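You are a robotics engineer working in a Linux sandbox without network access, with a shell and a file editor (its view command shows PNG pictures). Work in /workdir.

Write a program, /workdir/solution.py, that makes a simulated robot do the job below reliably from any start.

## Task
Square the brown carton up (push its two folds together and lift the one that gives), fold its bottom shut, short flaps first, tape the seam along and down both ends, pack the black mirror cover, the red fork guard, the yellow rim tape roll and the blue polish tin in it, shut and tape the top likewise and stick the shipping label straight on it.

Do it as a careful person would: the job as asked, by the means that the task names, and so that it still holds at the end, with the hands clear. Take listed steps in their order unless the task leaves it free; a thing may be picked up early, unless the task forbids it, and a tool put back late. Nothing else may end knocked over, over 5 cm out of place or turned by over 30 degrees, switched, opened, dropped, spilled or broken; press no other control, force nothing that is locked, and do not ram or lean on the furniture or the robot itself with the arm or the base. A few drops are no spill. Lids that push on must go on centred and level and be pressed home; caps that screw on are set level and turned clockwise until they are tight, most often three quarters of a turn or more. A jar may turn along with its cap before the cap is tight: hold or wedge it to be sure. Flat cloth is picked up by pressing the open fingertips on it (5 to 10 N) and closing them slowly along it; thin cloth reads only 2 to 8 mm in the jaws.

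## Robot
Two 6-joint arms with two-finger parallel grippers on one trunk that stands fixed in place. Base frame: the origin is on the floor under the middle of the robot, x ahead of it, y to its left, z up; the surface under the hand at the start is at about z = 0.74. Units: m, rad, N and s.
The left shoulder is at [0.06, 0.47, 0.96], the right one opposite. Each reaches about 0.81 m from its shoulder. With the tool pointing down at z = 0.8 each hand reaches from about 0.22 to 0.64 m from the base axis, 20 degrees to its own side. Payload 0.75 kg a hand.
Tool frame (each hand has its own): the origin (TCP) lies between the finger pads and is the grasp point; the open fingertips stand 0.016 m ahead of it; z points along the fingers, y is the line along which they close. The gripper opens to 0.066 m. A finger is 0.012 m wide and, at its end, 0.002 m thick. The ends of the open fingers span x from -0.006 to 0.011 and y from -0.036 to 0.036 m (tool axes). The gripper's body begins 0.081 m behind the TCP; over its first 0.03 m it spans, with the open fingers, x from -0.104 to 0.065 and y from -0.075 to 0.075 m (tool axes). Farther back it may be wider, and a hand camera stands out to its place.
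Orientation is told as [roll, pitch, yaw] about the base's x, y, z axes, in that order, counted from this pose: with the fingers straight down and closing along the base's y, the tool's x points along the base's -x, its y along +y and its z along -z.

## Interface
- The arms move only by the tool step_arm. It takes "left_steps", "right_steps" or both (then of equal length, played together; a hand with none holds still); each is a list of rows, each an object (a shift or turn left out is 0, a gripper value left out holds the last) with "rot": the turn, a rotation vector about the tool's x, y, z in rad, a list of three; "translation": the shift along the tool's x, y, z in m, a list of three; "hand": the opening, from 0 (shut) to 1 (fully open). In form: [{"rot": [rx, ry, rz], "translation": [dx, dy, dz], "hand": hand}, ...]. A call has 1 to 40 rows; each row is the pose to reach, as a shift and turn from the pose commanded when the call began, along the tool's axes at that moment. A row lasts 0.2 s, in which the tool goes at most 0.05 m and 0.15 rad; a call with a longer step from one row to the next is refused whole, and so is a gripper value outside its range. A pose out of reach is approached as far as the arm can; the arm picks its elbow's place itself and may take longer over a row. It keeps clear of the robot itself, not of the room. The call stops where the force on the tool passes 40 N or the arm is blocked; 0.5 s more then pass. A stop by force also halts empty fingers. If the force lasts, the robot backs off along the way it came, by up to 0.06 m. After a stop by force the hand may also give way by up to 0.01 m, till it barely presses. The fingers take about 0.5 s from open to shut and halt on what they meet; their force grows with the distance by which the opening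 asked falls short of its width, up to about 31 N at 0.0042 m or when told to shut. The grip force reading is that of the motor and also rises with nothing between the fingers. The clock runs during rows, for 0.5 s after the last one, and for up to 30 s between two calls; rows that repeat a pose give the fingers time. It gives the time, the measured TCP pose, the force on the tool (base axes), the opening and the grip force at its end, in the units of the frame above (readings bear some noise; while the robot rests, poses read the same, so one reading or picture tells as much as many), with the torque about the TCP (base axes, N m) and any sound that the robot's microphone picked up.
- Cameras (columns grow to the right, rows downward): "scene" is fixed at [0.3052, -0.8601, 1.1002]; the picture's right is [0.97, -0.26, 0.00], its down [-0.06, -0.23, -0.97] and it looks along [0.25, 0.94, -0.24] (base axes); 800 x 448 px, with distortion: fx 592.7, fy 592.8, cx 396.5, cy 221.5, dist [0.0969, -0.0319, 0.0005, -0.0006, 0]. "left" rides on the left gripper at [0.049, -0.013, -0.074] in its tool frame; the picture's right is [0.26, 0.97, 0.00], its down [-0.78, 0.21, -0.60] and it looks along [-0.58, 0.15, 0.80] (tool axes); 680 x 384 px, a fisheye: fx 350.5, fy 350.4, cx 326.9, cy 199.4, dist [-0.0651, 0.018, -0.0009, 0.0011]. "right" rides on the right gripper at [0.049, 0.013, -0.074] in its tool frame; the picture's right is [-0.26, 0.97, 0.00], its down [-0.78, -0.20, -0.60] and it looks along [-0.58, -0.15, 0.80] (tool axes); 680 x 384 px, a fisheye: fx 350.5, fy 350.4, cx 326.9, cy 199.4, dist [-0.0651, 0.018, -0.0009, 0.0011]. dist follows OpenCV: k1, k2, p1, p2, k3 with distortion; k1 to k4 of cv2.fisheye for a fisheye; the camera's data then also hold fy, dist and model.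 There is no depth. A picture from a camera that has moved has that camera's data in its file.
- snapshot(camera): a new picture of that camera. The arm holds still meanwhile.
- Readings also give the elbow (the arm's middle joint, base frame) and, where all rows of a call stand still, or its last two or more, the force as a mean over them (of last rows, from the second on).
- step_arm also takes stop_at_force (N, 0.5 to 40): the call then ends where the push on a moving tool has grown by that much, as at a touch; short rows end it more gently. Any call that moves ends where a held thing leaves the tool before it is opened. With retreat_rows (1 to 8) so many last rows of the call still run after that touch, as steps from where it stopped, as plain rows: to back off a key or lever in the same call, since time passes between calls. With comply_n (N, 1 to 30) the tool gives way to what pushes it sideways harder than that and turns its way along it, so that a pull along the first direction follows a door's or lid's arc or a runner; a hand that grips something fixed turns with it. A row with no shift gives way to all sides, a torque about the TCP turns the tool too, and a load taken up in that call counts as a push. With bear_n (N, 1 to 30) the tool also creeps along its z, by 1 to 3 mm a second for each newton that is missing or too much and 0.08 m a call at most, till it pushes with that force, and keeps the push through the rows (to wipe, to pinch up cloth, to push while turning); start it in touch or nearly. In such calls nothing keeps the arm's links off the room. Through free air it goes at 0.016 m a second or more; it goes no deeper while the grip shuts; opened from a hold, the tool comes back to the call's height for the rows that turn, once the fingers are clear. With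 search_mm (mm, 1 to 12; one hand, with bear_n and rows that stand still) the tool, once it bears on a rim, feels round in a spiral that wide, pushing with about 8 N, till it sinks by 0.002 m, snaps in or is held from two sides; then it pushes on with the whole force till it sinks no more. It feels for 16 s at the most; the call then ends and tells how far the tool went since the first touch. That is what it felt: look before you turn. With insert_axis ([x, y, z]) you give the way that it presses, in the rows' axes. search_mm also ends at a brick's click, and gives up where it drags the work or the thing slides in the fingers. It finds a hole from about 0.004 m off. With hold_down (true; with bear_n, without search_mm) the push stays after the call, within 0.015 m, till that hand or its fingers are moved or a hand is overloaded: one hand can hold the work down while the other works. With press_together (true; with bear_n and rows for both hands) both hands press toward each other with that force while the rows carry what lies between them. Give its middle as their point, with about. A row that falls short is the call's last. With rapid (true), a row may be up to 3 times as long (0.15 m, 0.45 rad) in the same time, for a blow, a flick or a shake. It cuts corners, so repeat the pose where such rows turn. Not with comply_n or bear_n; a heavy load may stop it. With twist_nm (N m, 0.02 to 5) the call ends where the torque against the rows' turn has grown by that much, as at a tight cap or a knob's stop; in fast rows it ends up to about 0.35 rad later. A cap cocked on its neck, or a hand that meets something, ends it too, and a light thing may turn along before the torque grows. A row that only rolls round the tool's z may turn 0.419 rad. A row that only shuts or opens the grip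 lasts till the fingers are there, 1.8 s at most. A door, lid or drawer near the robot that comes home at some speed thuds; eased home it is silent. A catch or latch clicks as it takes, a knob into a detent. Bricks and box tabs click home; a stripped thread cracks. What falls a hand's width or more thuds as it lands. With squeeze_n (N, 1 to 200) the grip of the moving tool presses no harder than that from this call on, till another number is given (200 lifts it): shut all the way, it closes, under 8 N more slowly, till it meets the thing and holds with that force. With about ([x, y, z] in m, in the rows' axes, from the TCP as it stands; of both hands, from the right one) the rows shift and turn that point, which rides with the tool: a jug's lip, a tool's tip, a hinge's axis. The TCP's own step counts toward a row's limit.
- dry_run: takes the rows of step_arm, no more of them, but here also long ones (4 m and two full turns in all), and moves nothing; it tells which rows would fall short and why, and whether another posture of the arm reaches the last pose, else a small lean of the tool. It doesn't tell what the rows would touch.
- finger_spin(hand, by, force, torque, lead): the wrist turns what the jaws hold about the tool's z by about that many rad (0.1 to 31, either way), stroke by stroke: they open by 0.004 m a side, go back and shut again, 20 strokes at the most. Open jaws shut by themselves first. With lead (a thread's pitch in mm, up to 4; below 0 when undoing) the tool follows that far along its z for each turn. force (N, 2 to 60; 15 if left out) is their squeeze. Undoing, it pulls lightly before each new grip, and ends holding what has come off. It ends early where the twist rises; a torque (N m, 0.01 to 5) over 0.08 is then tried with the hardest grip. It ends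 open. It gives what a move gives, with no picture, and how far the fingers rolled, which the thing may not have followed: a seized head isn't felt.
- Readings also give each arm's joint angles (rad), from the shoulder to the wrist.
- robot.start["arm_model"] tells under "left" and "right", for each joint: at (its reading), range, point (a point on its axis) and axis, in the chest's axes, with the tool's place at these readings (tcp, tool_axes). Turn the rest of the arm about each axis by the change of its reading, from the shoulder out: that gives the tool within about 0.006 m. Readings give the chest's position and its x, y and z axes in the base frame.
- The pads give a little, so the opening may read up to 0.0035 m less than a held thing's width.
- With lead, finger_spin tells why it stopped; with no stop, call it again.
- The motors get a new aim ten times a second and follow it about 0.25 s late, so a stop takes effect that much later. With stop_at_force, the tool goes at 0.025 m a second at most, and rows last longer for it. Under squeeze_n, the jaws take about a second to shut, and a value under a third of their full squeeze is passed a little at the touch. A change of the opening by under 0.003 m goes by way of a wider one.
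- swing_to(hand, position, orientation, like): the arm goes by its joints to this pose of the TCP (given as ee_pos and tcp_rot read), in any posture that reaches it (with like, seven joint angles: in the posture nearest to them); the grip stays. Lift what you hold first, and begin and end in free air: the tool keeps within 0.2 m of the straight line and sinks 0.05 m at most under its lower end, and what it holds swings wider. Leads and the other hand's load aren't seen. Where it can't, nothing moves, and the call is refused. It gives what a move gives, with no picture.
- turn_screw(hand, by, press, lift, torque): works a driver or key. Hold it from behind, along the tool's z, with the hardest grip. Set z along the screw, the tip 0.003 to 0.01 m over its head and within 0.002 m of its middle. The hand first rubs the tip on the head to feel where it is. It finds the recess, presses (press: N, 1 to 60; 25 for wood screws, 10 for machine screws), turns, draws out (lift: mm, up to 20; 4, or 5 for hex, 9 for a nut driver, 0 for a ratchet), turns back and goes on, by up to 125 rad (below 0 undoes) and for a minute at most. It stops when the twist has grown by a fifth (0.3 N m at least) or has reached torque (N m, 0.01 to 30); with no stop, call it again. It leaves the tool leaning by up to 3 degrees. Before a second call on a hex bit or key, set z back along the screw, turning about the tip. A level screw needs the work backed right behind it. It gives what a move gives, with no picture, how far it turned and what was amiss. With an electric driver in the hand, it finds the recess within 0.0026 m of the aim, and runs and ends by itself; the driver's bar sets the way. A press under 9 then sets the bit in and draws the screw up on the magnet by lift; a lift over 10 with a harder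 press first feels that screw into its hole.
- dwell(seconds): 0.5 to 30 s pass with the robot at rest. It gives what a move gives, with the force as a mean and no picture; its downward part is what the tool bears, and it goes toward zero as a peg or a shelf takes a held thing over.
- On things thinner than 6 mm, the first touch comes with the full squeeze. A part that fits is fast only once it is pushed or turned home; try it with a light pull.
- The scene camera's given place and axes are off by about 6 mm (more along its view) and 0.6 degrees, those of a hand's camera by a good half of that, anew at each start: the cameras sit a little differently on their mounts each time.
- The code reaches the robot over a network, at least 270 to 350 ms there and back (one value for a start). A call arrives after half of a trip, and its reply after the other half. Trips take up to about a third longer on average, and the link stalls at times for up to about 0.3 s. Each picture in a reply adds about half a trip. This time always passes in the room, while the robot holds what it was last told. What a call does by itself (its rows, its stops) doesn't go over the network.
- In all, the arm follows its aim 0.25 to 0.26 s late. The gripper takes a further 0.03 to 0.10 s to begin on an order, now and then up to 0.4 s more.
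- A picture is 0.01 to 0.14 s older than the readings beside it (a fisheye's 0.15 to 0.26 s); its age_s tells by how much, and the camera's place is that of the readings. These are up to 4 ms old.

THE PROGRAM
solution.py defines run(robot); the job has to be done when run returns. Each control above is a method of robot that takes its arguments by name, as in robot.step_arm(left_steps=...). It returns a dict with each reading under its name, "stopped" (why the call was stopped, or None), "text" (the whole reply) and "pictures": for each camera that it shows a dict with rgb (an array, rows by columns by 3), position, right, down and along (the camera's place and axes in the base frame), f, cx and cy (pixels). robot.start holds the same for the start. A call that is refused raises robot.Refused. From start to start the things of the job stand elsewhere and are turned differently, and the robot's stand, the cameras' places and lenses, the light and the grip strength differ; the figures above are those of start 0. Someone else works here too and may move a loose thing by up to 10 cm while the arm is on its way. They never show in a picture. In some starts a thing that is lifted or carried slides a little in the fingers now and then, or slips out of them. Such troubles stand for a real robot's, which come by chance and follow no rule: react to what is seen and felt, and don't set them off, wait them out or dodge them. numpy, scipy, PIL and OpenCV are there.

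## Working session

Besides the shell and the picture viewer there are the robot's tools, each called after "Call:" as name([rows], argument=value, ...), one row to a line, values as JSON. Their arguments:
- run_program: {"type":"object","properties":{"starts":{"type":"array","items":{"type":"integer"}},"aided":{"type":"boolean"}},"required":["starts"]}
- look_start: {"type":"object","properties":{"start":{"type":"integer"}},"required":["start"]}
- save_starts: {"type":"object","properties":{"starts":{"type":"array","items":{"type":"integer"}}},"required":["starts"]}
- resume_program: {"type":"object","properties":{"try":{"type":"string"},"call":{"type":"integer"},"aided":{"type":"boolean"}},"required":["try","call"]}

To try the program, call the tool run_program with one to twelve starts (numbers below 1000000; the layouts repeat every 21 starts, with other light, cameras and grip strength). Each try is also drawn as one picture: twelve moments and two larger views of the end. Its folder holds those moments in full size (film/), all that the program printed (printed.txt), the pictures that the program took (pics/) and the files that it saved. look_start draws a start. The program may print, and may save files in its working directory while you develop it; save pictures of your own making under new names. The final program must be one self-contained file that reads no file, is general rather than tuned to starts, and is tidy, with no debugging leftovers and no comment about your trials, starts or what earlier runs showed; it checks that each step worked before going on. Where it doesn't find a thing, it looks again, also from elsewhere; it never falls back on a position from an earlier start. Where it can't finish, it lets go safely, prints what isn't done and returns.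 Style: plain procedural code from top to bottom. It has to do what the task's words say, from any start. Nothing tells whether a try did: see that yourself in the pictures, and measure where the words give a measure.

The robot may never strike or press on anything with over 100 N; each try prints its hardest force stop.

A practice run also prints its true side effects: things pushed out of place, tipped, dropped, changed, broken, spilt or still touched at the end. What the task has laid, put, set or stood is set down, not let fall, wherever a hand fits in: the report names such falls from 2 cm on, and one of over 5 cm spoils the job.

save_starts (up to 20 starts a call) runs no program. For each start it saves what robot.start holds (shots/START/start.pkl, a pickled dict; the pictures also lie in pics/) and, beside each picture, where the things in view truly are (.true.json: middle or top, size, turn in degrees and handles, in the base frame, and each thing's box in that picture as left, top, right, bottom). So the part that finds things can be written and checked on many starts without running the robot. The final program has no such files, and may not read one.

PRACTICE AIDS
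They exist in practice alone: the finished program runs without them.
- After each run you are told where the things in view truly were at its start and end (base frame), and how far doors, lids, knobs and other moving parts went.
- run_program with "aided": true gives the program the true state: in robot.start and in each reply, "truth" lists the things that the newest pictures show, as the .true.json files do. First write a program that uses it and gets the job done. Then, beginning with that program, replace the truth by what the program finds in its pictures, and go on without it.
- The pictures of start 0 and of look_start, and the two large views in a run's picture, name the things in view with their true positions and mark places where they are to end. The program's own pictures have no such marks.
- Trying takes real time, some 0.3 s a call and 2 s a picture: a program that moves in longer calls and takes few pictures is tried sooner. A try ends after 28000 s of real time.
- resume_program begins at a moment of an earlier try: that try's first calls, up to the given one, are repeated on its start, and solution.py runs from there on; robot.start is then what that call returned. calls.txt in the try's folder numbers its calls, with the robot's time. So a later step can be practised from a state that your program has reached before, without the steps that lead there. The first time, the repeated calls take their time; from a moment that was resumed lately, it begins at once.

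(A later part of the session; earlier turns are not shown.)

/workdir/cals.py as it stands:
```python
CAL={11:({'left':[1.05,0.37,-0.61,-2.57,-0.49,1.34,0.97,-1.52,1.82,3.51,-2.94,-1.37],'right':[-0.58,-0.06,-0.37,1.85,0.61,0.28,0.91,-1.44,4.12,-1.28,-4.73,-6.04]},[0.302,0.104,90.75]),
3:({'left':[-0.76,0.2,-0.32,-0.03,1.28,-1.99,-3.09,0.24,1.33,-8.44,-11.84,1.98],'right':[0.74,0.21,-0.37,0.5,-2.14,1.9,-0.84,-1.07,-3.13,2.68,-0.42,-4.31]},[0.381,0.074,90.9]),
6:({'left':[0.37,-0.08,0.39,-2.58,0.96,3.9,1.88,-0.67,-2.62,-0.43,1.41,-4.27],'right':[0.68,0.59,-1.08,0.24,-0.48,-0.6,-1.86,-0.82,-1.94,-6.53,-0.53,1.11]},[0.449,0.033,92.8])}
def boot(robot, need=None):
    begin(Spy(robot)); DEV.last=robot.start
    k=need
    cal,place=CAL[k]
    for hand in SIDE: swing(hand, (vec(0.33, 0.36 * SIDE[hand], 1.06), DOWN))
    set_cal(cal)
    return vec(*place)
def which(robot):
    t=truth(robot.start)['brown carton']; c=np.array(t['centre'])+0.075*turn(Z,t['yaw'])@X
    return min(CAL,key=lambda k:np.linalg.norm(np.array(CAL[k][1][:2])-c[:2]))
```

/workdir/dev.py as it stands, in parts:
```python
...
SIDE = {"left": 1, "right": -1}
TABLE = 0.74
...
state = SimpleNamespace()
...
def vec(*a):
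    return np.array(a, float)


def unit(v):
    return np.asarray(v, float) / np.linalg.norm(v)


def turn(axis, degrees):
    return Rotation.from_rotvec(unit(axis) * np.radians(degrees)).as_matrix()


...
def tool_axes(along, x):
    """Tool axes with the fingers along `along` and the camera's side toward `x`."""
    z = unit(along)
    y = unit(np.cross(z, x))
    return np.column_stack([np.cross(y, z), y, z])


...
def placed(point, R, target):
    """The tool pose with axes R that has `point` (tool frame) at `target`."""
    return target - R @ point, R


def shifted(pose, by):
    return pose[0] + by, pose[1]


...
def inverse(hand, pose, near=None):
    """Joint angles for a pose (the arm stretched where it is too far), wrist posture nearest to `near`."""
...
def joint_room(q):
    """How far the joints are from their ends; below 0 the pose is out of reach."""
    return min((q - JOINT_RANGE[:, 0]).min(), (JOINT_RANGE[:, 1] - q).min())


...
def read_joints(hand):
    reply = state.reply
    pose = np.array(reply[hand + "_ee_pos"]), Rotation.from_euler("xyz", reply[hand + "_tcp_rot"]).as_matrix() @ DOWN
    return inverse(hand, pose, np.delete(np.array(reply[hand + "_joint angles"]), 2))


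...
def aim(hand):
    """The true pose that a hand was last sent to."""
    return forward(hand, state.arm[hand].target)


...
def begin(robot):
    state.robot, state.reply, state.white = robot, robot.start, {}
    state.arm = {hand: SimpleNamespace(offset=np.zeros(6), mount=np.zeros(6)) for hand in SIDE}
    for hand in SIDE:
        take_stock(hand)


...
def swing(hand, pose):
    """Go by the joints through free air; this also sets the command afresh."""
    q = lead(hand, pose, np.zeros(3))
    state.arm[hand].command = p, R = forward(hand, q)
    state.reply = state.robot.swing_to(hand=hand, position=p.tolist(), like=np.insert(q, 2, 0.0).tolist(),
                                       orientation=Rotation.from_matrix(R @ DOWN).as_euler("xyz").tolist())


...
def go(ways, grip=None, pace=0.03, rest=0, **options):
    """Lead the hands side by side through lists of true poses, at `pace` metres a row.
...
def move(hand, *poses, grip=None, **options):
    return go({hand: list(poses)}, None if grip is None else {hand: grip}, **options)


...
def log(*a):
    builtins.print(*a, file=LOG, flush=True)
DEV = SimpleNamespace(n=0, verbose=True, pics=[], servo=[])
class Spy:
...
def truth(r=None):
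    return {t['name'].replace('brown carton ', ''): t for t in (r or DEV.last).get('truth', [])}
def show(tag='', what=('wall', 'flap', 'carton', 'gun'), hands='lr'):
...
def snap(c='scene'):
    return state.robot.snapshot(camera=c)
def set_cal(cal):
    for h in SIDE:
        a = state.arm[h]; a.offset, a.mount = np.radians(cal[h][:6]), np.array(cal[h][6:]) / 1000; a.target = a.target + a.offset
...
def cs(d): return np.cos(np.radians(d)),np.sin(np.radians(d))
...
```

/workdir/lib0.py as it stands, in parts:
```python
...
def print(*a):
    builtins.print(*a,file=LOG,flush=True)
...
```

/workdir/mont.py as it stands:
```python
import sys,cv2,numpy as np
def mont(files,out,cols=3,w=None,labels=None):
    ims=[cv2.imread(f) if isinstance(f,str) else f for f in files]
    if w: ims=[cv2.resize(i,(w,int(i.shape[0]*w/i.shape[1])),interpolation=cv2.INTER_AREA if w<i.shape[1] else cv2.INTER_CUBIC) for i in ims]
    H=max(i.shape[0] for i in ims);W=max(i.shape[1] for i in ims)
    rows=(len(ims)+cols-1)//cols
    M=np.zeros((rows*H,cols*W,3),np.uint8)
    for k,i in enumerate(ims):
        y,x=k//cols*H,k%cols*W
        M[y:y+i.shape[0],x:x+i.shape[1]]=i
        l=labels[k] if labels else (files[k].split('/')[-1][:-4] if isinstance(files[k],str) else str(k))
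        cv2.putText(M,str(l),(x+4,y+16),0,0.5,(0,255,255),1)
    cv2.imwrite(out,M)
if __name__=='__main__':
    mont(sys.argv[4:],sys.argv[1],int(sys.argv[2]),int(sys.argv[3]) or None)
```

```bash
cd /workdir; ls runs | tail -8; ls runs/017_start3 runs/017_start3/pics; cat runs/017_start3/log.txt; cat start0/pics/000_scene.true.json 2>/dev/null | head -c 3000; ls start0/pics shots/0 shots/0/pics; cat last.py lg
```

```text
014_start3
014_start6
015_start11
015_start6
016_start11
016_start3
017_start3
017_start6
runs/017_start3:
calls.txt
film
film.png
log.txt
pics
printed.txt
servo.pkl
solution.py
view009.pkl
view014.pkl
view017.pkl
view020.pkl
view023.pkl
view026.pkl
view029.pkl
view032.pkl
view035.pkl
view038.pkl

runs/017_start3/pics:
000_left.json
000_left.png
000_right.json
000_right.png
000_scene.json
000_scene.png
006_scene.json
006_scene.png
008_scene.json
008_scene.png
010_right.json
010_right.png
011_scene.json
011_scene.png
016_left.json
016_left.png
018_scene.json
018_scene.png
020_left.json
020_left.png
021_scene.json
021_scene.png
023_left.json
023_left.png
024_scene.json
024_scene.png
026_left.json
026_left.png
027_scene.json
027_scene.png
029_left.json
029_left.png
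030_scene.json
030_scene.png
032_left.json
032_left.png
033_scene.json
033_scene.png
035_left.json
035_left.png
036_scene.json
036_scene.png
039_left.json
039_left.png
040_scene.json
040_scene.png
042_left.json
042_left.png
043_scene.json
043_scene.png
#5 down R e[-1  1  0] F[-2 -2  3] w66 | gun [0.364, -0.271, 0.769] y10 t0
#7 grip R e[0 4 0] F[-2  0  3] w22 | gun [0.364, -0.27, 0.769] y10 t0
#10 lift R e[-2  0 -1] F[ 0 -1 -8] w22 | gun [0.363, -0.273, 0.918] y9 t1
{'name': 'red tape gun', 'centre': [0.363, -0.273, 0.918], 'size': [0.307, 0.125, 0.058], 'yaw': 9.0, 'tilt': 1, 'foot_top_z': [0.886, 0.949], 'handles': [[0.273, -0.306, 0.919]]}
#15 over R e[-1 -1  1] F[-6 -6 -5] w22 | carton [0.382, 0.143, 0.742] y-90 t0, gun [0.436, 0.013, 1.01] y1 t91
     [[0.375, 0.012, 1.083]] [-0.1, 0.24, 0.1]
#18 near R e[0 1 3] F[ 0  0 -2] w22 | carton [0.382, 0.143, 0.742] y-90 t0, gun [0.437, 0.014, 0.932] y1 t91
     [[0.376, 0.014, 1.005]] [0.01, 0.27, 0.04]
#21 press R e[-1  0  0] F[ 0 -1  5] w22 | carton [0.382, 0.142, 0.742] y-90 t0, gun [0.436, 0.013, 0.912] y0 t90
     [[0.374, 0.013, 0.984]] [-0.07, -0.14, 0.03]
#24 drag R e[ 3 -1  0] F[4 4 1] w22 | carton [0.382, 0.142, 0.742] y-90 t0, gun [0.39, 0.012, 0.912] y0 t90
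     [[0.327, 0.013, 0.983]] [0.04, -0.39, 0.12]
#27 drag R e[ 3 -1  0] F[3 4 1] w22 | carton [0.382, 0.142, 0.742] y-90 t0, gun [0.33, 0.014, 0.912] y0 t90
     [[0.268, 0.014, 0.984]] [-0.06, -0.41, 0.03]
#30 lift R e[ 1  1 -3] F[ 4  6 -7] w22 | carton [0.382, 0.142, 0.742] y-90 t0, gun [0.298, 0.016, 0.937] y0 t90
     [[0.237, 0.016, 1.01]] [0.05, 0.22, 0.06]
   !! #31 ["right hand out of reach, approached as far as the arm can: row 1 (row 1: the arm can't take that pose from this posture; short by 0.011 m and 0.07 rad)"]
#33 tilt R e[0 0 0] F[ 2  3 -6] w22 | carton [0.382, 0.142, 0.742] y-90 t0, gun [0.297, 0.014, 0.935] y-1 t90
     [[0.237, 0.015, 1.008]] [0.08, 0.2, 0.05]
#36 tilt R e[ 2  9 30] F[-12  -8  -4] w22 | carton [0.382, 0.142, 0.742] y-90 t0, gun [0.442, 0.024, 0.898] y175 t93
     [[0.48, 0.018, 0.986]] [-0.02, -0.2, -0.02]
#39 away R e[ 1  4 21] F[ 8  7 -3] w22 | carton [0.383, 0.142, 0.742] y-90 t0, gun [0.392, 0.02, 1.002] y171 t93
     [[0.407, 0.014, 1.096]] [0.02, 0.11, 0.05]
shots/0:
pics
start.pkl

shots/0/pics:
000_left.json
000_left.png
000_left.true.json
000_right.json
000_right.png
000_right.true.json
000_scene.json
000_scene.png
000_scene.true.json

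start0/pics:
000_left.json
000_left.png
000_right.json
000_right.png
000_scene.json
000_scene.png
import sys,glob,cv2
from mont import *
# usage: last.py pattern cols width [from] [to] [run]
d=sorted(glob.glob('runs/*'),key=lambda s:int(s.split('/')[1].split('_')[0]))[-1] if len(sys.argv)<7 else glob.glob('runs/%s*'%sys.argv[6])[0]
f=[x for x in sorted(glob.glob(d+'/pics/*%s*.png'%sys.argv[1].replace('all',''))) if '/000_' not in x]
a=int(sys.argv[4]) if len(sys.argv)>4 else 0
b=int(sys.argv[5]) if len(sys.argv)>5 else 999
f=f[a:b]; print(d,len(f))
mont(f,'tmp/m1.png',int(sys.argv[2]),int(sys.argv[3]))
#!/bin/bash
d=$(ls -d /workdir/runs/* | sort -t/ -k4 -n | tail -1); [ -n "$2" ] && d=$(ls -d /workdir/runs/$2*|tail -1); echo $d; cat $d/log.txt | sed 's/[A-Z][BT]F -\?0, //g; s/BW [0-9]*, //; s/LW [0-9]*, //' | cut -c1-${1:-200}; tail -15 $d/printed.txt
```

View /workdir/start0/pics/000_scene.png

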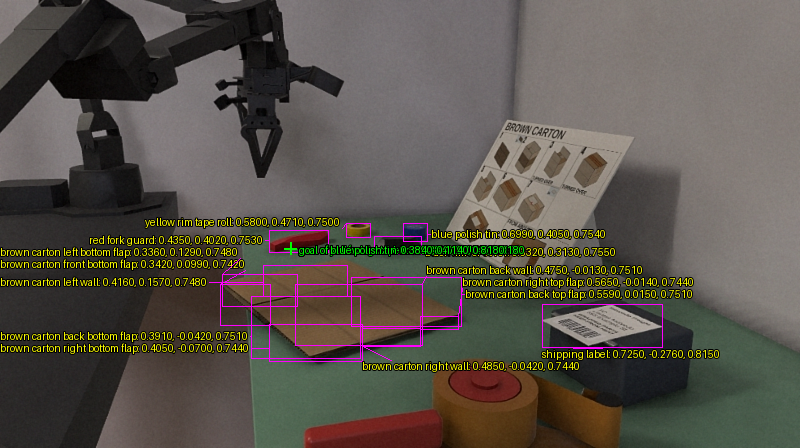

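```bash
cd /workdir; cat mont.py ortho.py; python3 - <<'E'
import cv2,numpy as np
d='runs/017_start3/pics/'
ims=[]
for n in ['020','023','026','029']:
    im=cv2.imread(d+n+'_left.png'); ims.append(cv2.resize(im,None,fx=1.3,fy=1.3,interpolation=cv2.INTER_CUBIC))
cv2.imwrite('tmp/m1.png',np.vstack([np.hstack(ims[:2]),np.hstack(ims[2:])]))
ims=[]
for n in ['021','024','027','030']:
    im=cv2.imread(d+n+'_scene.png')[150:400,120:520]; ims.append(cv2.resize(im,None,fx=2.2,fy=2.2,interpolation=cv2.INTER_CUBIC))
cv2.imwrite('tmp/m2.png',np.vstack([np.hstack(ims[:2]),np.hstack(ims[2:])]))
E
```

```text
import sys,cv2,numpy as np
def mont(files,out,cols=3,w=None,labels=None):
    ims=[cv2.imread(f) if isinstance(f,str) else f for f in files]
    if w: ims=[cv2.resize(i,(w,int(i.shape[0]*w/i.shape[1])),interpolation=cv2.INTER_AREA if w<i.shape[1] else cv2.INTER_CUBIC) for i in ims]
    H=max(i.shape[0] for i in ims);W=max(i.shape[1] for i in ims)
    rows=(len(ims)+cols-1)//cols
    M=np.zeros((rows*H,cols*W,3),np.uint8)
    for k,i in enumerate(ims):
        y,x=k//cols*H,k%cols*W
        M[y:y+i.shape[0],x:x+i.shape[1]]=i
        l=labels[k] if labels else (files[k].split('/')[-1][:-4] if isinstance(files[k],str) else str(k))
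        cv2.putText(M,str(l),(x+4,y+16),0,0.5,(0,255,255),1)
    cv2.imwrite(out,M)
if __name__=='__main__':
    mont(sys.argv[4:],sys.argv[1],int(sys.argv[2]),int(sys.argv[3]) or None)
from dev import *
import glob,sys
def ortho(v,o,e1,e2,r1,r2,res=0.0005,grid=0.01):
    a=np.arange(r1[0],r1[1],res); b=np.arange(r2[1],r2[0],-res)
    P=o+a[None,:,None]*e1+b[:,None,None]*e2
    im=sample(v.lens['rgb'],project(v,P.reshape(-1,3)).reshape(len(b),len(a),2)).copy()
    im=np.clip(im*1.3,0,255).astype(np.uint8); ov=im.copy()
    for x in np.arange(np.ceil(r1[0]/grid),r1[1]/grid)*grid:
        c=int(round((x-r1[0])/res)); big=abs(x/0.05-round(x/0.05))<1e-6
        cv2.line(ov,(c,0),(c,len(b)),(255,255,0) if big else (255,255,255),1)
        if big: cv2.putText(im,'%d'%round(x*1000),(c+2,12),0,0.45,(255,255,0),1); cv2.putText(ov,'%d'%round(x*1000),(c+2,12),0,0.45,(255,255,0),1)
    for y in np.arange(np.ceil(r2[0]/grid),r2[1]/grid)*grid:
        c=int(round((r2[1]-y)/res)); big=abs(y/0.05-round(y/0.05))<1e-6
        cv2.line(ov,(0,c),(len(a),c),(255,255,0) if big else (255,255,255),1)
        if big: cv2.putText(im,'%d'%round(y*1000),(2,c-2),0,0.45,(255,255,0),1); cv2.putText(ov,'%d'%round(y*1000),(2,c-2),0,0.45,(255,255,0),1)
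    return cv2.addWeighted(im,0.75,ov,0.25,0)
def save(ims,cols,out='tmp/m1.png'):
    while len(ims)%cols: ims.append(np.zeros_like(ims[0]))
    cv2.imwrite(out,np.vstack([np.hstack(ims[i:i+cols]) for i in range(0,len(ims),cols)])[...,::-1])
```

View /workdir/tmp/m1.png

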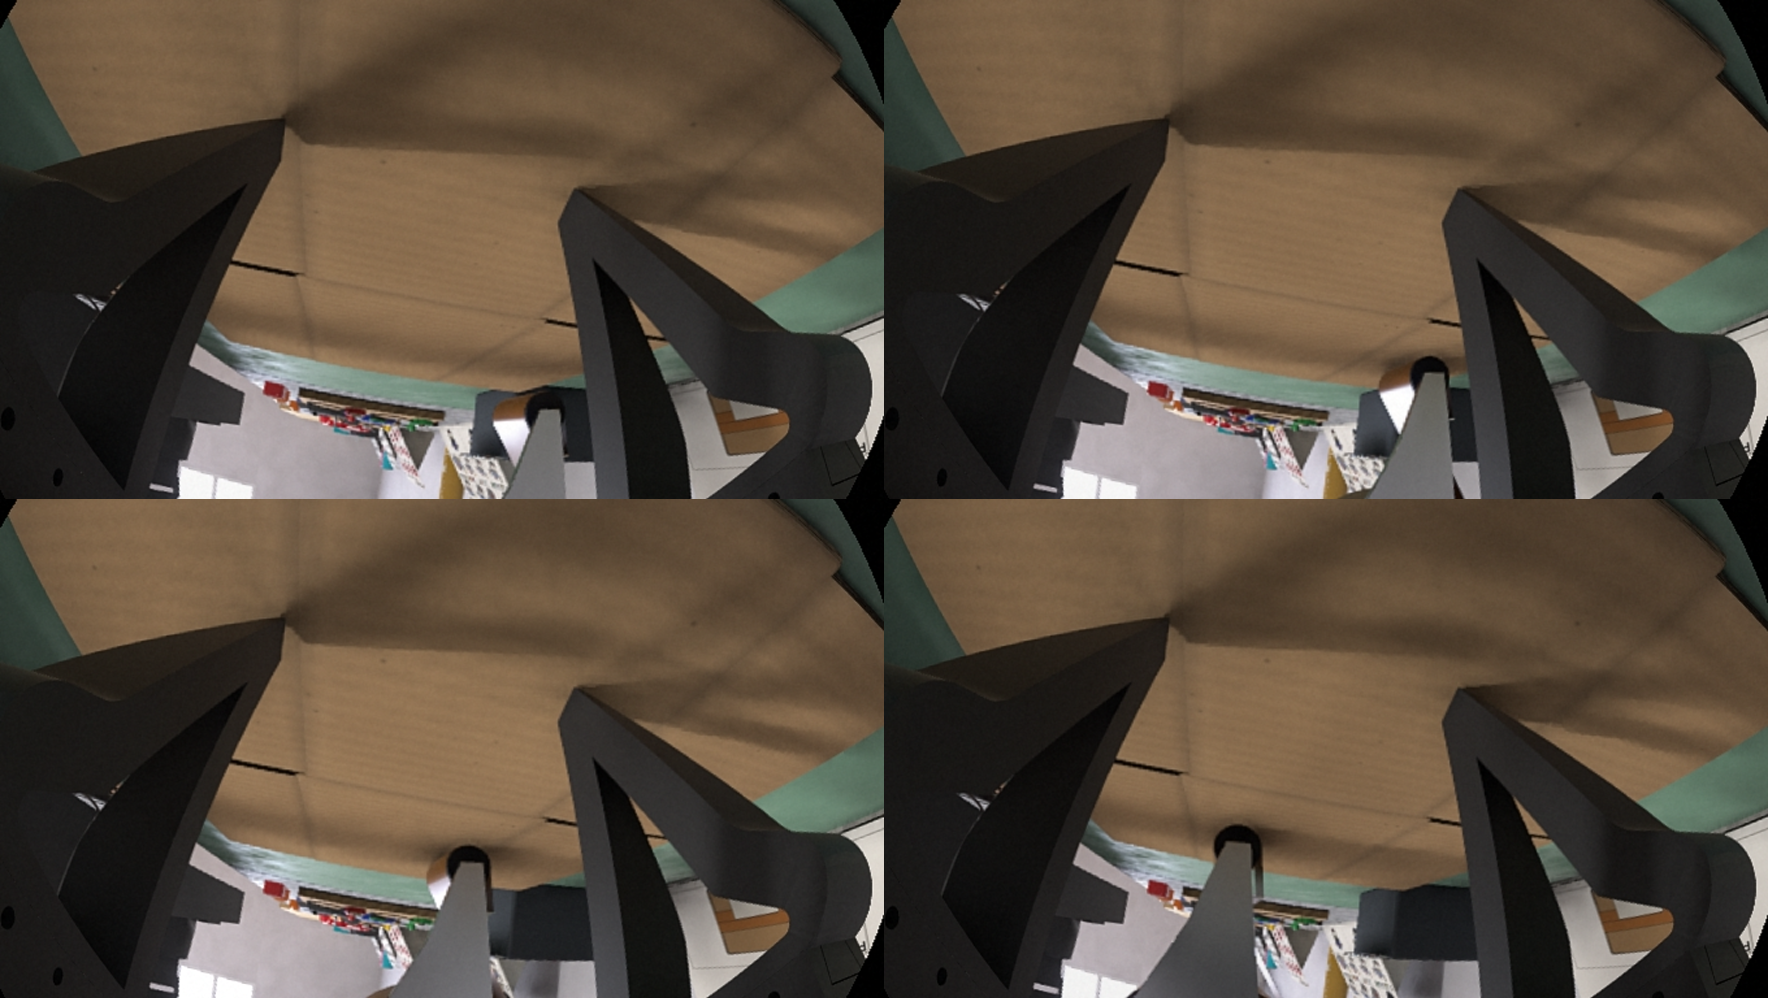

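View /workdir/tmp/m2.png

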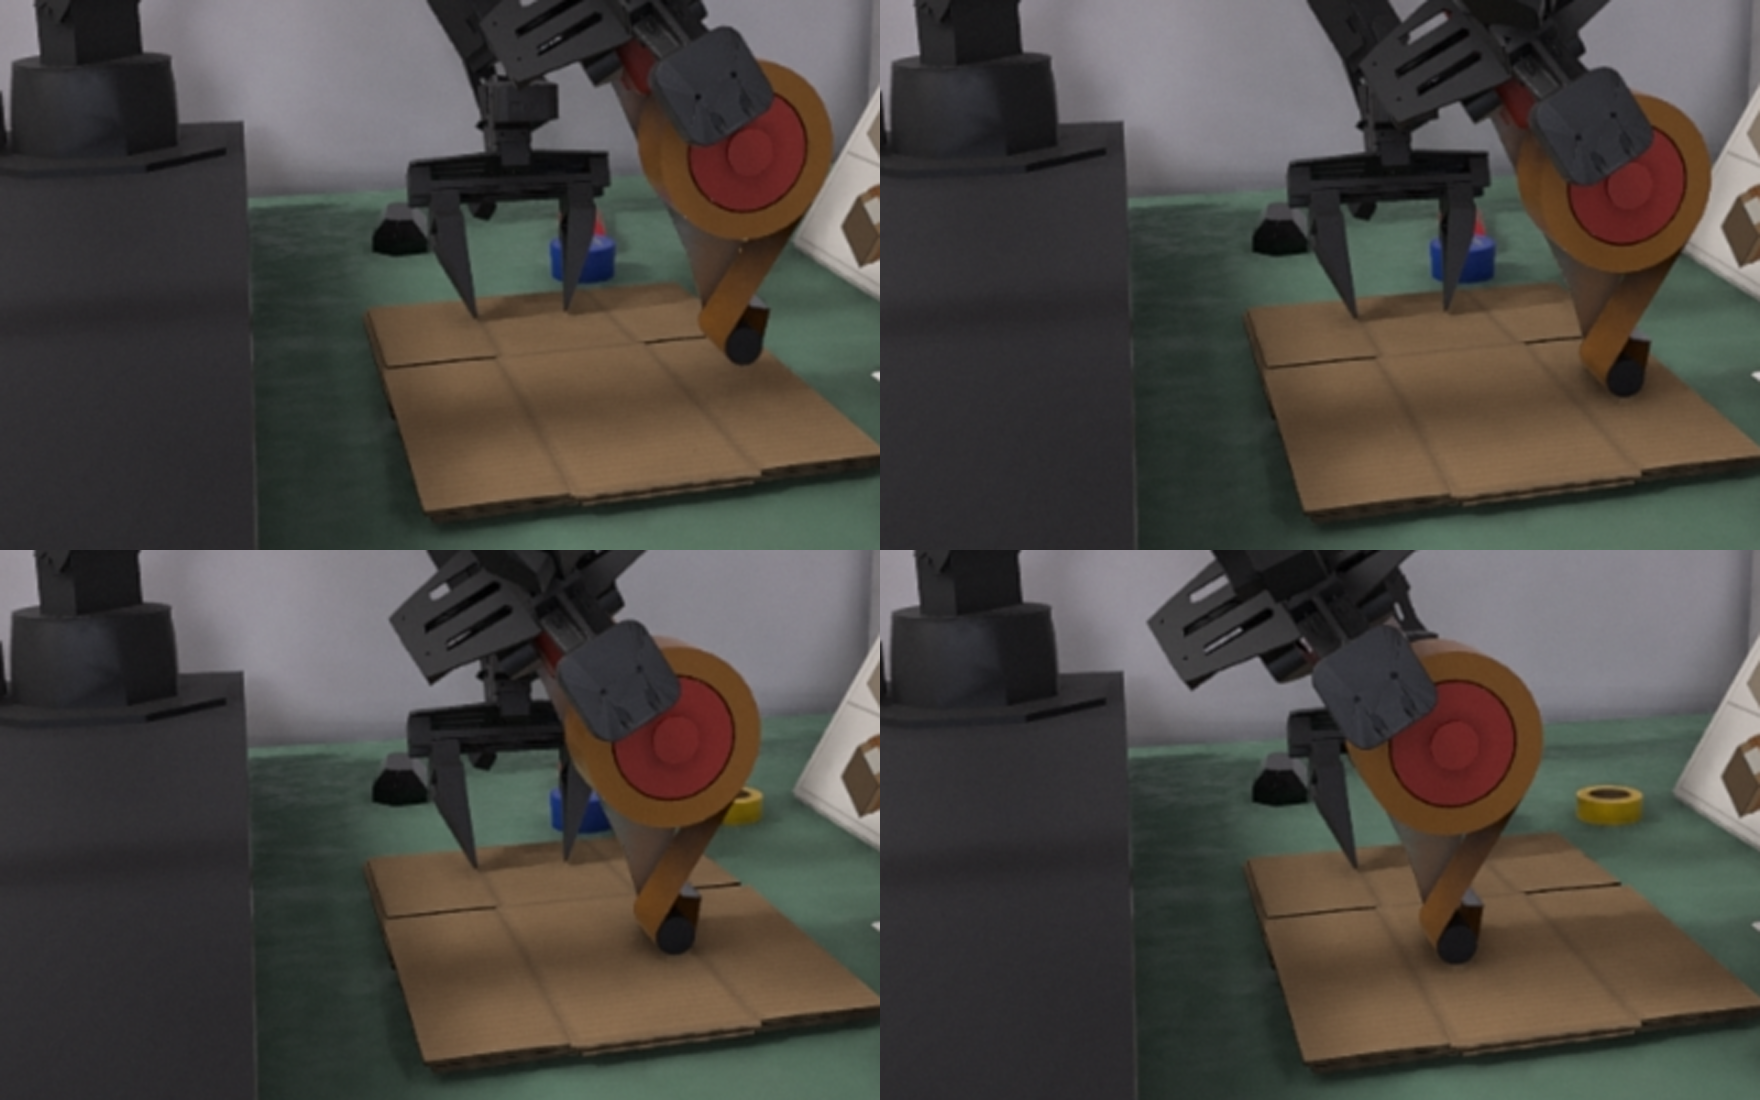

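```bash
cd /workdir; cp exp.py exp_sq.py; cat runs/017_start3/calls.txt | head -22 | cut -c1-150; cat > exp.py <<'E'
def run(robot):
    begin(Spy(robot)); DEV.last=robot.start; set_cal(CAL[3][0])
    el=52
    Rt=tool_axes(vec(cs(el)[0],0,-cs(el)[1]),-X); pt=vec(-0.036,-0.015,-0.003)
    def tool(Rg,o): return o+Rg@pt,Rg@Rt
    roller=vec(0.150,-0.044,0)
    def work(x,z,al,F=0*Z):
        aa=vec(cs(al)[1],0,-cs(al)[0]); Rg=np.column_stack([aa,np.cross(-Y,aa),-Y])
        return (*tool(Rg,vec(x,0.02,z+0.012)-Rg@roller),F+3*Z)
    def step(tag,*P,pace=0.01):
        move('right',*P,pace=pace,rest=2); snap(); show(tag,('gun',),'r'); log('    ',state.reply['right_moment'])
    swing('right',work(0.47,0.84,30)[:2])
    step('near',work(0.47,0.77,30))
    step('press12',work(0.47,0.752,30,-12*Z))
    step('drag',work(0.44,0.752,30,-12*Z))
    step('press22',work(0.44,0.752,30,-22*Z))
    step('drag',work(0.41,0.752,30,-22*Z))
    step('lift',work(0.41,0.77,30))
    step('press12',work(0.41,0.752,30,-12*Z))
    step('back',work(0.45,0.752,30,-12*Z))
    step('lift',work(0.45,0.77,30))
    step('tilt',work(0.40,0.77,5))
    step('press12',work(0.40,0.752,5,-12*Z))
    step('drag',work(0.37,0.752,5,-12*Z))
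    step('lift',work(0.37,0.77,5))
    step('tilt',work(0.45,0.77,60))
    step('press12',work(0.45,0.752,60,-12*Z))
    step('drag',work(0.41,0.752,60,-12*Z))
    step('lift',work(0.41,0.80,60))
E
./mk
```

```text
1 1.4 s swing_to
2 3.4 s swing_to
3 5.6 s step_arm
4 8.1 s step_arm
5 8.4 s snapshot
6 10.0 s step_arm
7 10.4 s snapshot
8 14.2 s step_arm
9 14.6 s snapshot
10 15.1 s snapshot
11 19.3 s step_arm
12 21.6 s step_arm
13 26.4 s step_arm
14 26.8 s snapshot
15 27.3 s snapshot
16 30.3 s step_arm
17 30.6 s snapshot
18 31.2 s snapshot
19 33.2 s step_arm
20 33.5 s snapshot
21 34.0 s snapshot
22 36.5 s step_arm
```

Call:
resume_program(try="017_start3", call=15, aided=true)

```text
start 3: the program ran to its end; ended at 73 s after 35 calls; force stops 0; side effects: carton left is still touched; carton left bottom is still touched; ct gun is still touched; picture: runs/018_start3/film.png
truly, at the start (base frame, m): brown carton middle [0.38, 0.145, 0.742], turned -90.0 degrees; black mirror cover middle [0.309, 0.455, 0.755], turned -99.0 degrees; brown carton inside top [0.335, 0.145, 0.818], turned -90.0 degrees; red fork guard middle [0.476, 0.427, 0.753], turned 81.0 degrees; yellow rim tape roll middle [0.571, 0.298, 0.75], turned 113.0 degrees; blue polish tin middle [0.444, 0.308, 0.754], turned 96.0 degrees; shipping label middle [0.535, -0.185, 0.815], turned -90.0 degrees; brown carton back bottom flap middle [0.291, -0.005, 0.751], turned to 0.0 degrees (shut 90.0, open 0.0); brown carton right bottom flap middle [0.295, -0.035, 0.744], turned to -0.0 degrees (shut 90.0, open 0.0); brown carton back wall middle [0.38, -0.005, 0.751], turned to 178.0 degrees (shut 90.0, open 0.0); brown carton right wall middle [0.38, -0.035, 0.744], turned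 to 2.0 degrees (shut 90.0, open 0.0); brown carton front bottom flap middle [0.291, 0.145, 0.742], turned to 0.0 degrees (shut 90.0, open 0.0); brown carton left bottom flap middle [0.295, 0.175, 0.748], turned to 0.0 degrees (shut 90.0, open 0.0); brown carton back top flap middle [0.469, -0.005, 0.751], turned to 0.0 degrees (shut 90.0, open 0.0); brown carton right top flap middle [0.465, -0.035, 0.744], turned to -0.0 degrees (shut 90.0, open 0.0); brown carton left wall middle [0.38, 0.175, 0.748], turned to 2.0 degrees (shut 90.0, open 0.0)
truly, at the end (base frame, m): brown carton middle [0.383, 0.142, 0.742], turned -90.0 degrees; black mirror cover middle [0.309, 0.455, 0.755], turned -99.0 degrees; brown carton inside top [0.338, 0.142, 0.818], turned -90.0 degrees; red fork guard middle [0.476, 0.427, 0.753], turned 81.0 degrees; yellow rim tape roll middle [0.571, 0.298, 0.75], turned 113.0 degrees; blue polish tin middle [0.444, 0.308, 0.754], turned 96.0 degrees; shipping label middle [0.535, -0.185, 0.815], turned -90.0 degrees; brown carton left wall middle [0.383, 0.172, 0.748], turned to 2.0 degrees (shut 90.0, open 0.0); red tape gun middle [0.356, 0.001, 0.916], turned -34.0 degrees; brown carton left bottom flap middle [0.298, 0.172, 0.748], turned to 0.2 degrees (shut 90.0, open 0.0); brown carton front bottom flap middle [0.294, 0.142, 0.742], turned to 0.0 degrees (shut 90.0, open 0.0); brown carton left top flap middle [0.468, 0.172, 0.748], turned to 0.0 degrees (shut 90.0, open 0.0); brown carton front top flap middle [0.472, 0.142, 0.742], turned to 0.1 degrees (shut 90.0, open 0.0); brown carton back bottom flap middle [0.294, -0.008, 0.751], turned to 0.0 degrees (shut 90.0, open 0.0); brown carton back wall middle [0.383, -0.008, 0.751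], turned to 178.0 degrees (shut 90.0, open 0.0); brown carton right bottom flap middle [0.298, -0.038, 0.744], turned to -0.0 degrees (shut 90.0, open 0.0)
truly, parts that move: brown carton back bottom flap turns from 90 (shut) to 0 (open) degrees: 0 at the start, 0 to 0 on the way, 0 at the end; brown carton right bottom flap turns from 90 (shut) to 0 (open) degrees: -0 at the start, -0 to -0 on the way, -0 at the end; brown carton back wall turns from 90 (shut) to 0 (open) degrees: 178 at the start, 178 to 178 on the way, 178 at the end; brown carton right wall turns from 90 (shut) to 0 (open) degrees: 2 at the start, 2 to 2 on the way, 2 at the end; brown carton front bottom flap turns from 90 (shut) to 0 (open) degrees: 0 at the start, 0 to 0 on the way, 0 at the end; brown carton left bottom flap turns from 90 (shut) to 0 (open) degrees: 0 at the start, 0 to 0.2 on the way, 0.2 at the end; brown carton back top flap turns from 90 (shut) to 0 (open) degrees: 0 at the start, 0 to 0.6 on the way, 0.4 at the end; brown carton right top flap turns from 90 (shut) to 0 (open) degrees: -0 at the start, -0 to -0 on the way, -0 at the end
```

```bash
cd /workdir; ./lg; cat > sc.py <<'E'
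import sys,glob,cv2
from mont import *
# usage: sc.py cols scale x0 x1 y0 y1 [from] [to] [run] : crops of scene pictures
a=sys.argv
d=sorted(glob.glob('runs/*'),key=lambda s:int(s.split('/')[1].split('_')[0]))[-1] if len(a)<10 else sorted(glob.glob('runs/%s*'%a[9]))[0]
f=[x for x in sorted(glob.glob(d+'/pics/*scene*.png')) if '/000_' not in x]
f=f[int(a[7]) if len(a)>7 else 0:int(a[8]) if len(a)>8 else 999]; print(d,len(f))
x0,x1,y0,y1=map(int,a[3:7]); s=float(a[2])
ims=[cv2.resize(np.clip(cv2.imread(x)[y0:y1,x0:x1]*1.35,0,255).astype(np.uint8),None,fx=s,fy=s,interpolation=cv2.INTER_CUBIC if s>1 else cv2.INTER_AREA) for x in f]
mont(ims,'tmp/m1.png',int(a[1]),None,[x.split('/')[-1][:3] for x in f])
E
python3 sc.py 6 1.3 260 500 190 400
```

```text
/workdir/runs/018_start3
#3 near R e[1 1 3] F[ 0  1 -1] w22 | gun [0.437, 0.014, 0.932] y1 t91
     [0.0, 0.27, 0.07]
#5 press12 R e[-1  0 -2] F[-1  0 11] w22 | gun [0.437, 0.013, 0.911] y-2 t89
     [-0.01, -0.53, 0.01]
#7 drag R e[ 4 -3 -4] F[5 3 6] w22 | gun [0.413, 0.01, 0.91] y-1 t89
     [0.14, -0.75, 0.12]
#9 press22 R e[ -7  -1 -16] F[ 0  1 11] w24 | gun [0.403, 0.013, 0.905] y-3 t86
     [0.41, -1.25, 0.3]
#11 drag R e[ -3  -7 -25] F[4 4 6] w26 | gun [0.378, 0.005, 0.9] y-12 t77
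     [0.02, -1.02, 0.22]
#13 lift R e[ 0  1 -5] F[ 2  1 -5] w22 | gun [0.373, 0.003, 0.932] y-36 t74
     [0.09, 0.23, -0.04]
#15 press12 R e[ -5  -1 -12] F[0 0 4] w22 | gun [0.368, 0.0, 0.907] y-38 t71
     [-0.21, -0.28, 0.0]
#17 back R e[ -5  -5 -20] F[-4 -4  1] w22 | gun [0.406, -0.008, 0.902] y-50 t64
     [-0.26, -0.02, -0.08]
#19 lift R e[-1  0 -7] F[ 0  1 -7] w22 | gun [0.41, -0.003, 0.933] y-49 t66
     [0.15, 0.15, -0.05]
#21 tilt R e[ 1 -1  1] F[-6 -6 -4] w22 | gun [0.431, -0.003, 0.943] y-83 t63
     [0.19, 0.05, -0.05]
#23 press12 R e[ -4  -7 -28] F[ 0 -1  0] w22 | gun [0.426, -0.011, 0.896] y-84 t60
     [-0.23, 0.18, 0.09]
#25 drag R e[ -2  -7 -29] F[ 6  4 -3] w22 | gun [0.398, -0.01, 0.896] y-85 t60
     [-0.17, 0.08, 0.1]
#27 lift R e[ 0  0 -7] F[ 1  0 -8] w22 | gun [0.4, -0.003, 0.935] y-84 t62
     [0.14, 0.1, 0.03]
   !! #28 ['right hand out of reach, approached as far as the arm can: row 12 (row 12: joint 4 at its end (1 is at the shoulder); short by 0.006 m and 0.052 rad)']
#29 tilt R e[0 0 0] F[ 5  0 -1] w22 | gun [0.359, 0.0, 0.915] y-37 t70
     [-0.22, -0.1, 0.43]
   !! #30 ['right hand out of reach, approached as far as the arm can: row 1 (row 1: joint 4 at its end (1 is at the shoulder); short by 0.005 m and 0.035 rad)']
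#31 press12 R e[0 0 0] F[ 4  0 -1] w22 | gun [0.359, 0.001, 0.916] y-35 t71
     [-0.23, -0.01, 0.33]
   !! #32 ['right hand out of reach, approached as far as the arm can: row 1 (row 1: joint 4 at its end (1 is at the shoulder); short by 0.007 m and 0.035 rad)']
#33 drag R e[0 0 0] F[ 6  1 -4] w22 | gun [0.357, 0.001, 0.915] y-34 t71
     [-0.22, -0.12, 0.46]
   !! #34 ['right hand out of reach, approached as far as the arm can: row 1 (row 1: joint 4 at its end (1 is at the shoulder); short by 0.012 m and 0.035 rad)']
#35 lift R e[0 0 0] F[ 4  5 -6] w22 | gun [0.356, 0.001, 0.916] y-34 t72
     [-0.12, 0.07, 0.21]
runs/018_start3 18
```

View /workdir/tmp/m1.png

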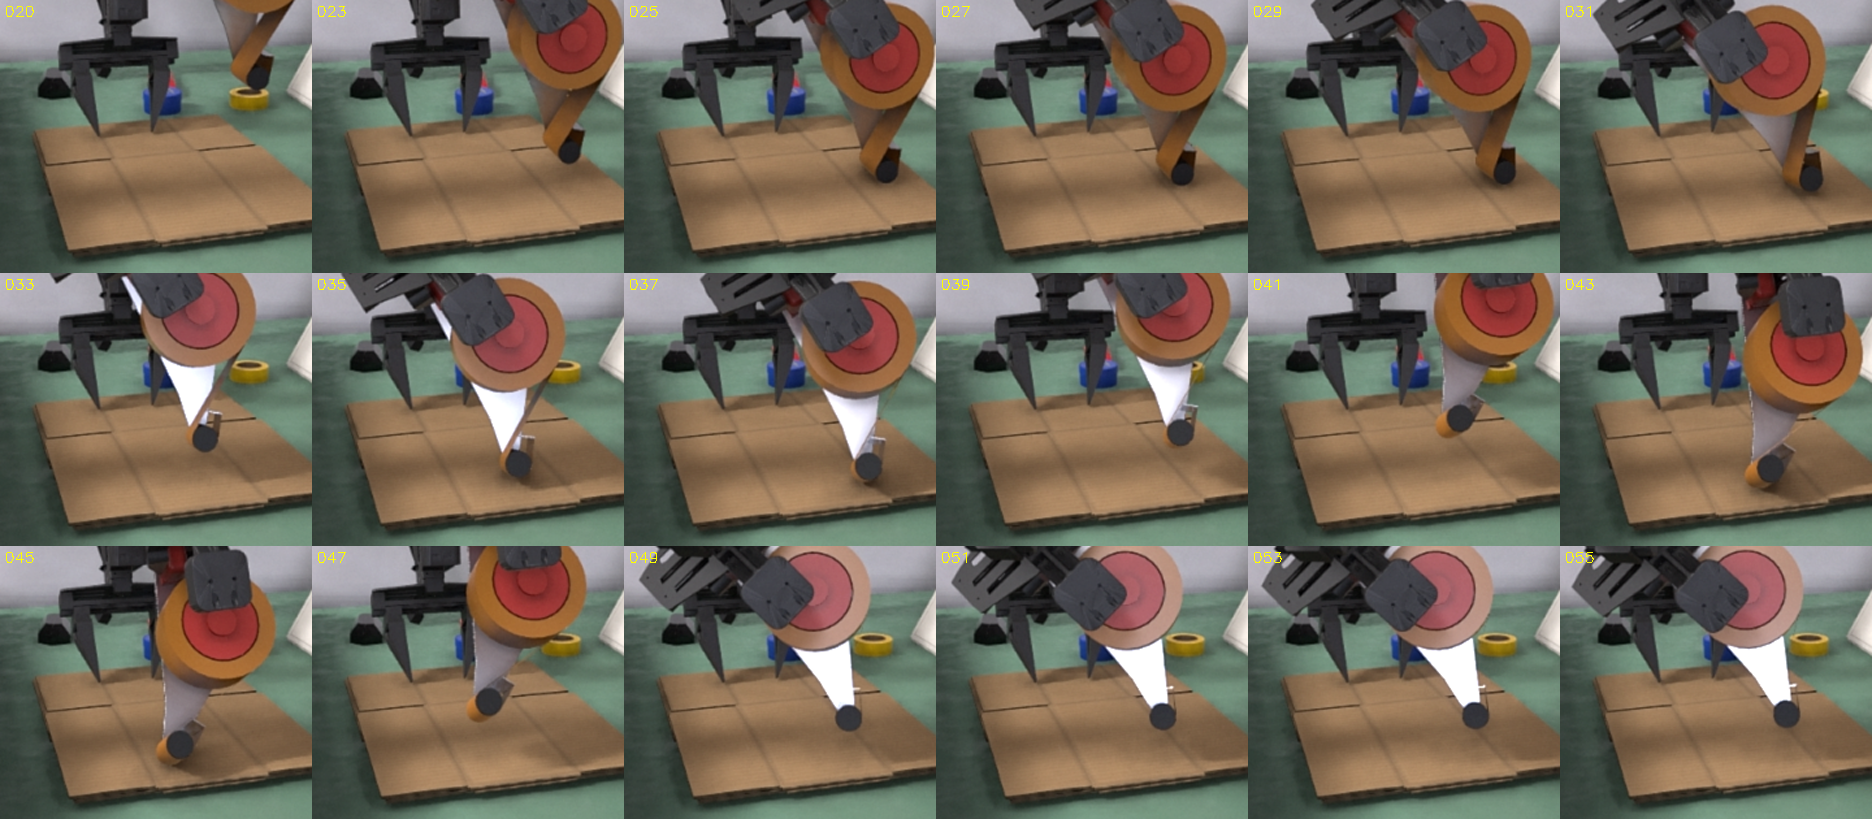

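```bash
cd /workdir
cat > ex_lib.py <<'E'
def square(place,top=93):
    c=vec(place[0],place[1],TABLE); u=turn(Z,place[2])@X; n=turn(Z,-90)@u
    A=c+0.179*u; C=c-0.179*u
    def H(s,p,el,F=0*Z): return (*placed(vec(-0.001,0,0.016),tool_axes(-s*u*cs(el)[0]-Z*cs(el)[1],s*u),p),F)
    a0=A+0.005*u+0.004*Z; c0=C+0.005*u+0.0075*Z
    go({'left':[H(1,a0+0.12*Z,67),H(1,a0+0.02*Z,67)],'right':[H(-1,c0-0.015*u+0.12*Z,62),H(-1,c0-0.015*u+0.02*Z,62)]},{'left':0.75,'right':0.75})
    go({'left':[H(1,a0,67,-2*Z)],'right':[H(-1,c0-0.015*u,62)]},pace=0.008); show('down',())
    go({'left':[H(1,a0,67,-2*Z),H(1,a0,67,-6*u-2*Z)],'right':[H(-1,c0,62),H(-1,c0,62,6*u)]},pace=0.008)
    def st(t,load=1):
        B=c0-0.0075*Z+u*(0.15*max(cs(t)[0],0)+0.01*cs(t)[1])
        a=B+0.21*u+Z*np.interp(t,[15,30,70,105],[0.004,0.007,0.011,0.04]); k=B+0.15*(-cs(t)[0]*u+cs(t)[1]*Z)+0.002*Z
        F=unit(k-a)*min(16,4/cs(t)[1])*load
        return H(1,a,np.interp(t,[20,70,105],[67,48,25]),F-Z*np.interp(t,[10,30],[1,0])),H(-1,k,np.interp(t,[10,20,40,60,80,105],[62,66,76,83,89,92]),-F)
    def both(*ts,load=1):
        P=[st(t,load) for t in ts]
        go({'left':[p[0] for p in P],'right':[p[1] for p in P]},pace=0.012,rest=1); snap(); show('arc'+str(ts[-1]),('wall','carton'))
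    both(8,15,20,30)
    both(40,50,60,70,80)
    both(top)
    go({h:[shifted(aim(h),s*0.03*u+0.01*Z),shifted(aim(h),s*0.05*u+0.1*Z)] for h,s in SIDE.items()}); snap(); show('free',('wall','carton'))
def hug(s,u,p,phi,e,F=0,extra=0*Z):
    """hand s on the wall whose outward normal is s*u; closing axis turned by phi about u, leaning by e"""
    T=turn(u,phi); w=T@-Z
    R=tool_axes(-s*u*cs(e)[0]+w*cs(e)[1],s*u*cs(e)[1]+w*cs(e)[0])
    tip=vec(np.interp(e,[-5,5],[0.0094,-0.001]),0,0.016)
    return (*placed(tip,R,p),-s*u*F+extra)
E
cat > exp.py <<'E'
def run(robot):
    k=which(robot); place=boot(robot,k)
    square(place)
    t=truth()['brown carton']; n=turn(Z,t['yaw']+90)@X; u=np.cross(Z,n); c=np.array(t['centre']); c[2]=TABLE+0.075
    log(c,u,n)
    # turn(u,+) takes -n up
    def P(c,ang,gap,F,e=45): 
        return {h:hug(s,u,c+turn(u,ang)@(0.02*Z)+s*u*(0.105+gap),ang-45,e,F) for h,s in SIDE.items()}
    def G(tag,*Ps,**k):
        go({h:[p[h] for p in Ps] for h in SIDE},**k); snap(); show(tag)
        log('     ',[np.degrees(read_joints(h)).round(0) for h in SIDE])
    G('near',P(c+0.05*Z,0,0.04,0),P(c,0,0.02,0),grip={'left':1,'right':1})
    G('hug',P(c,0,0,0),P(c,0,0,6),pace=0.008)
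    G('lift',P(c+0.08*Z,0,0,6),pace=0.015)
    G('turn',*[P(c+0.08*Z,a,0,6) for a in (15,30,45)],pace=0.015)
    G('turn',*[P(c+0.08*Z,a,0,6) for a in (60,75,90)],pace=0.015)
    c2=c+0.051*Z
    G('down',P(c2,90,0,6),pace=0.008)
    G('off',P(c2,90,0,0),P(c2,90,0.03,0),pace=0.008)
    G('up',P(c2+0.08*Z,90,0.05,0))
E
sed -i 's/cat dev.py cals.py exp.py/cat dev.py cals.py ex_lib.py exp.py/' mk; ./mk; python3 - <<'E'
from dev import *
exec(open('ex_lib.py').read())
u=Y;c=vec(0.4,-0.02,0.815)
print(turn(u,90)@-X)
for h,s in SIDE.items():
    q=None
    for ang in (0,30,60,90):
        P=hug(s,u,c+0.08*Z+s*u*0.105,ang-45,45); q=inverse(h,P[:2],q); print(h,ang,np.degrees(q).round(0),P[1][:,2],joint_room(q))
E
```

```text
[-0.  0.  1.]
left 0 [ 45.  15. 125. 156.  22. 142.] [ 0.5   -0.707 -0.5  ] 0.270950609846369
left 30 [ 38.  17. 111.  69.  29. 245.] [ 0.183 -0.707 -0.683] -1.2766801199011404
left 60 [ 31.  27.  95.  56.  57. 276.] [-0.183 -0.707 -0.683] -1.8141802731184518
left 90 [ 27.  41.  78.  60.  82. 296.] [-0.5   -0.707 -0.5  ] -2.162058560547509
right 0 [ 39.  12. 131. 148.  25. 147.] [ 0.5    0.707 -0.5  ] 0.41828981067236803
right 30 [ 33.  14. 117.  71.  32. 239.] [ 0.183  0.707 -0.683] -1.1642842950922123
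right 60 [ 27.  24. 100.  56.  59. 271.] [-0.183  0.707 -0.683] -1.7319481937285577
right 90 [ 23.  38.  84.  58.  84. 292.] [-0.5    0.707 -0.5  ] -2.0888720452198566
```

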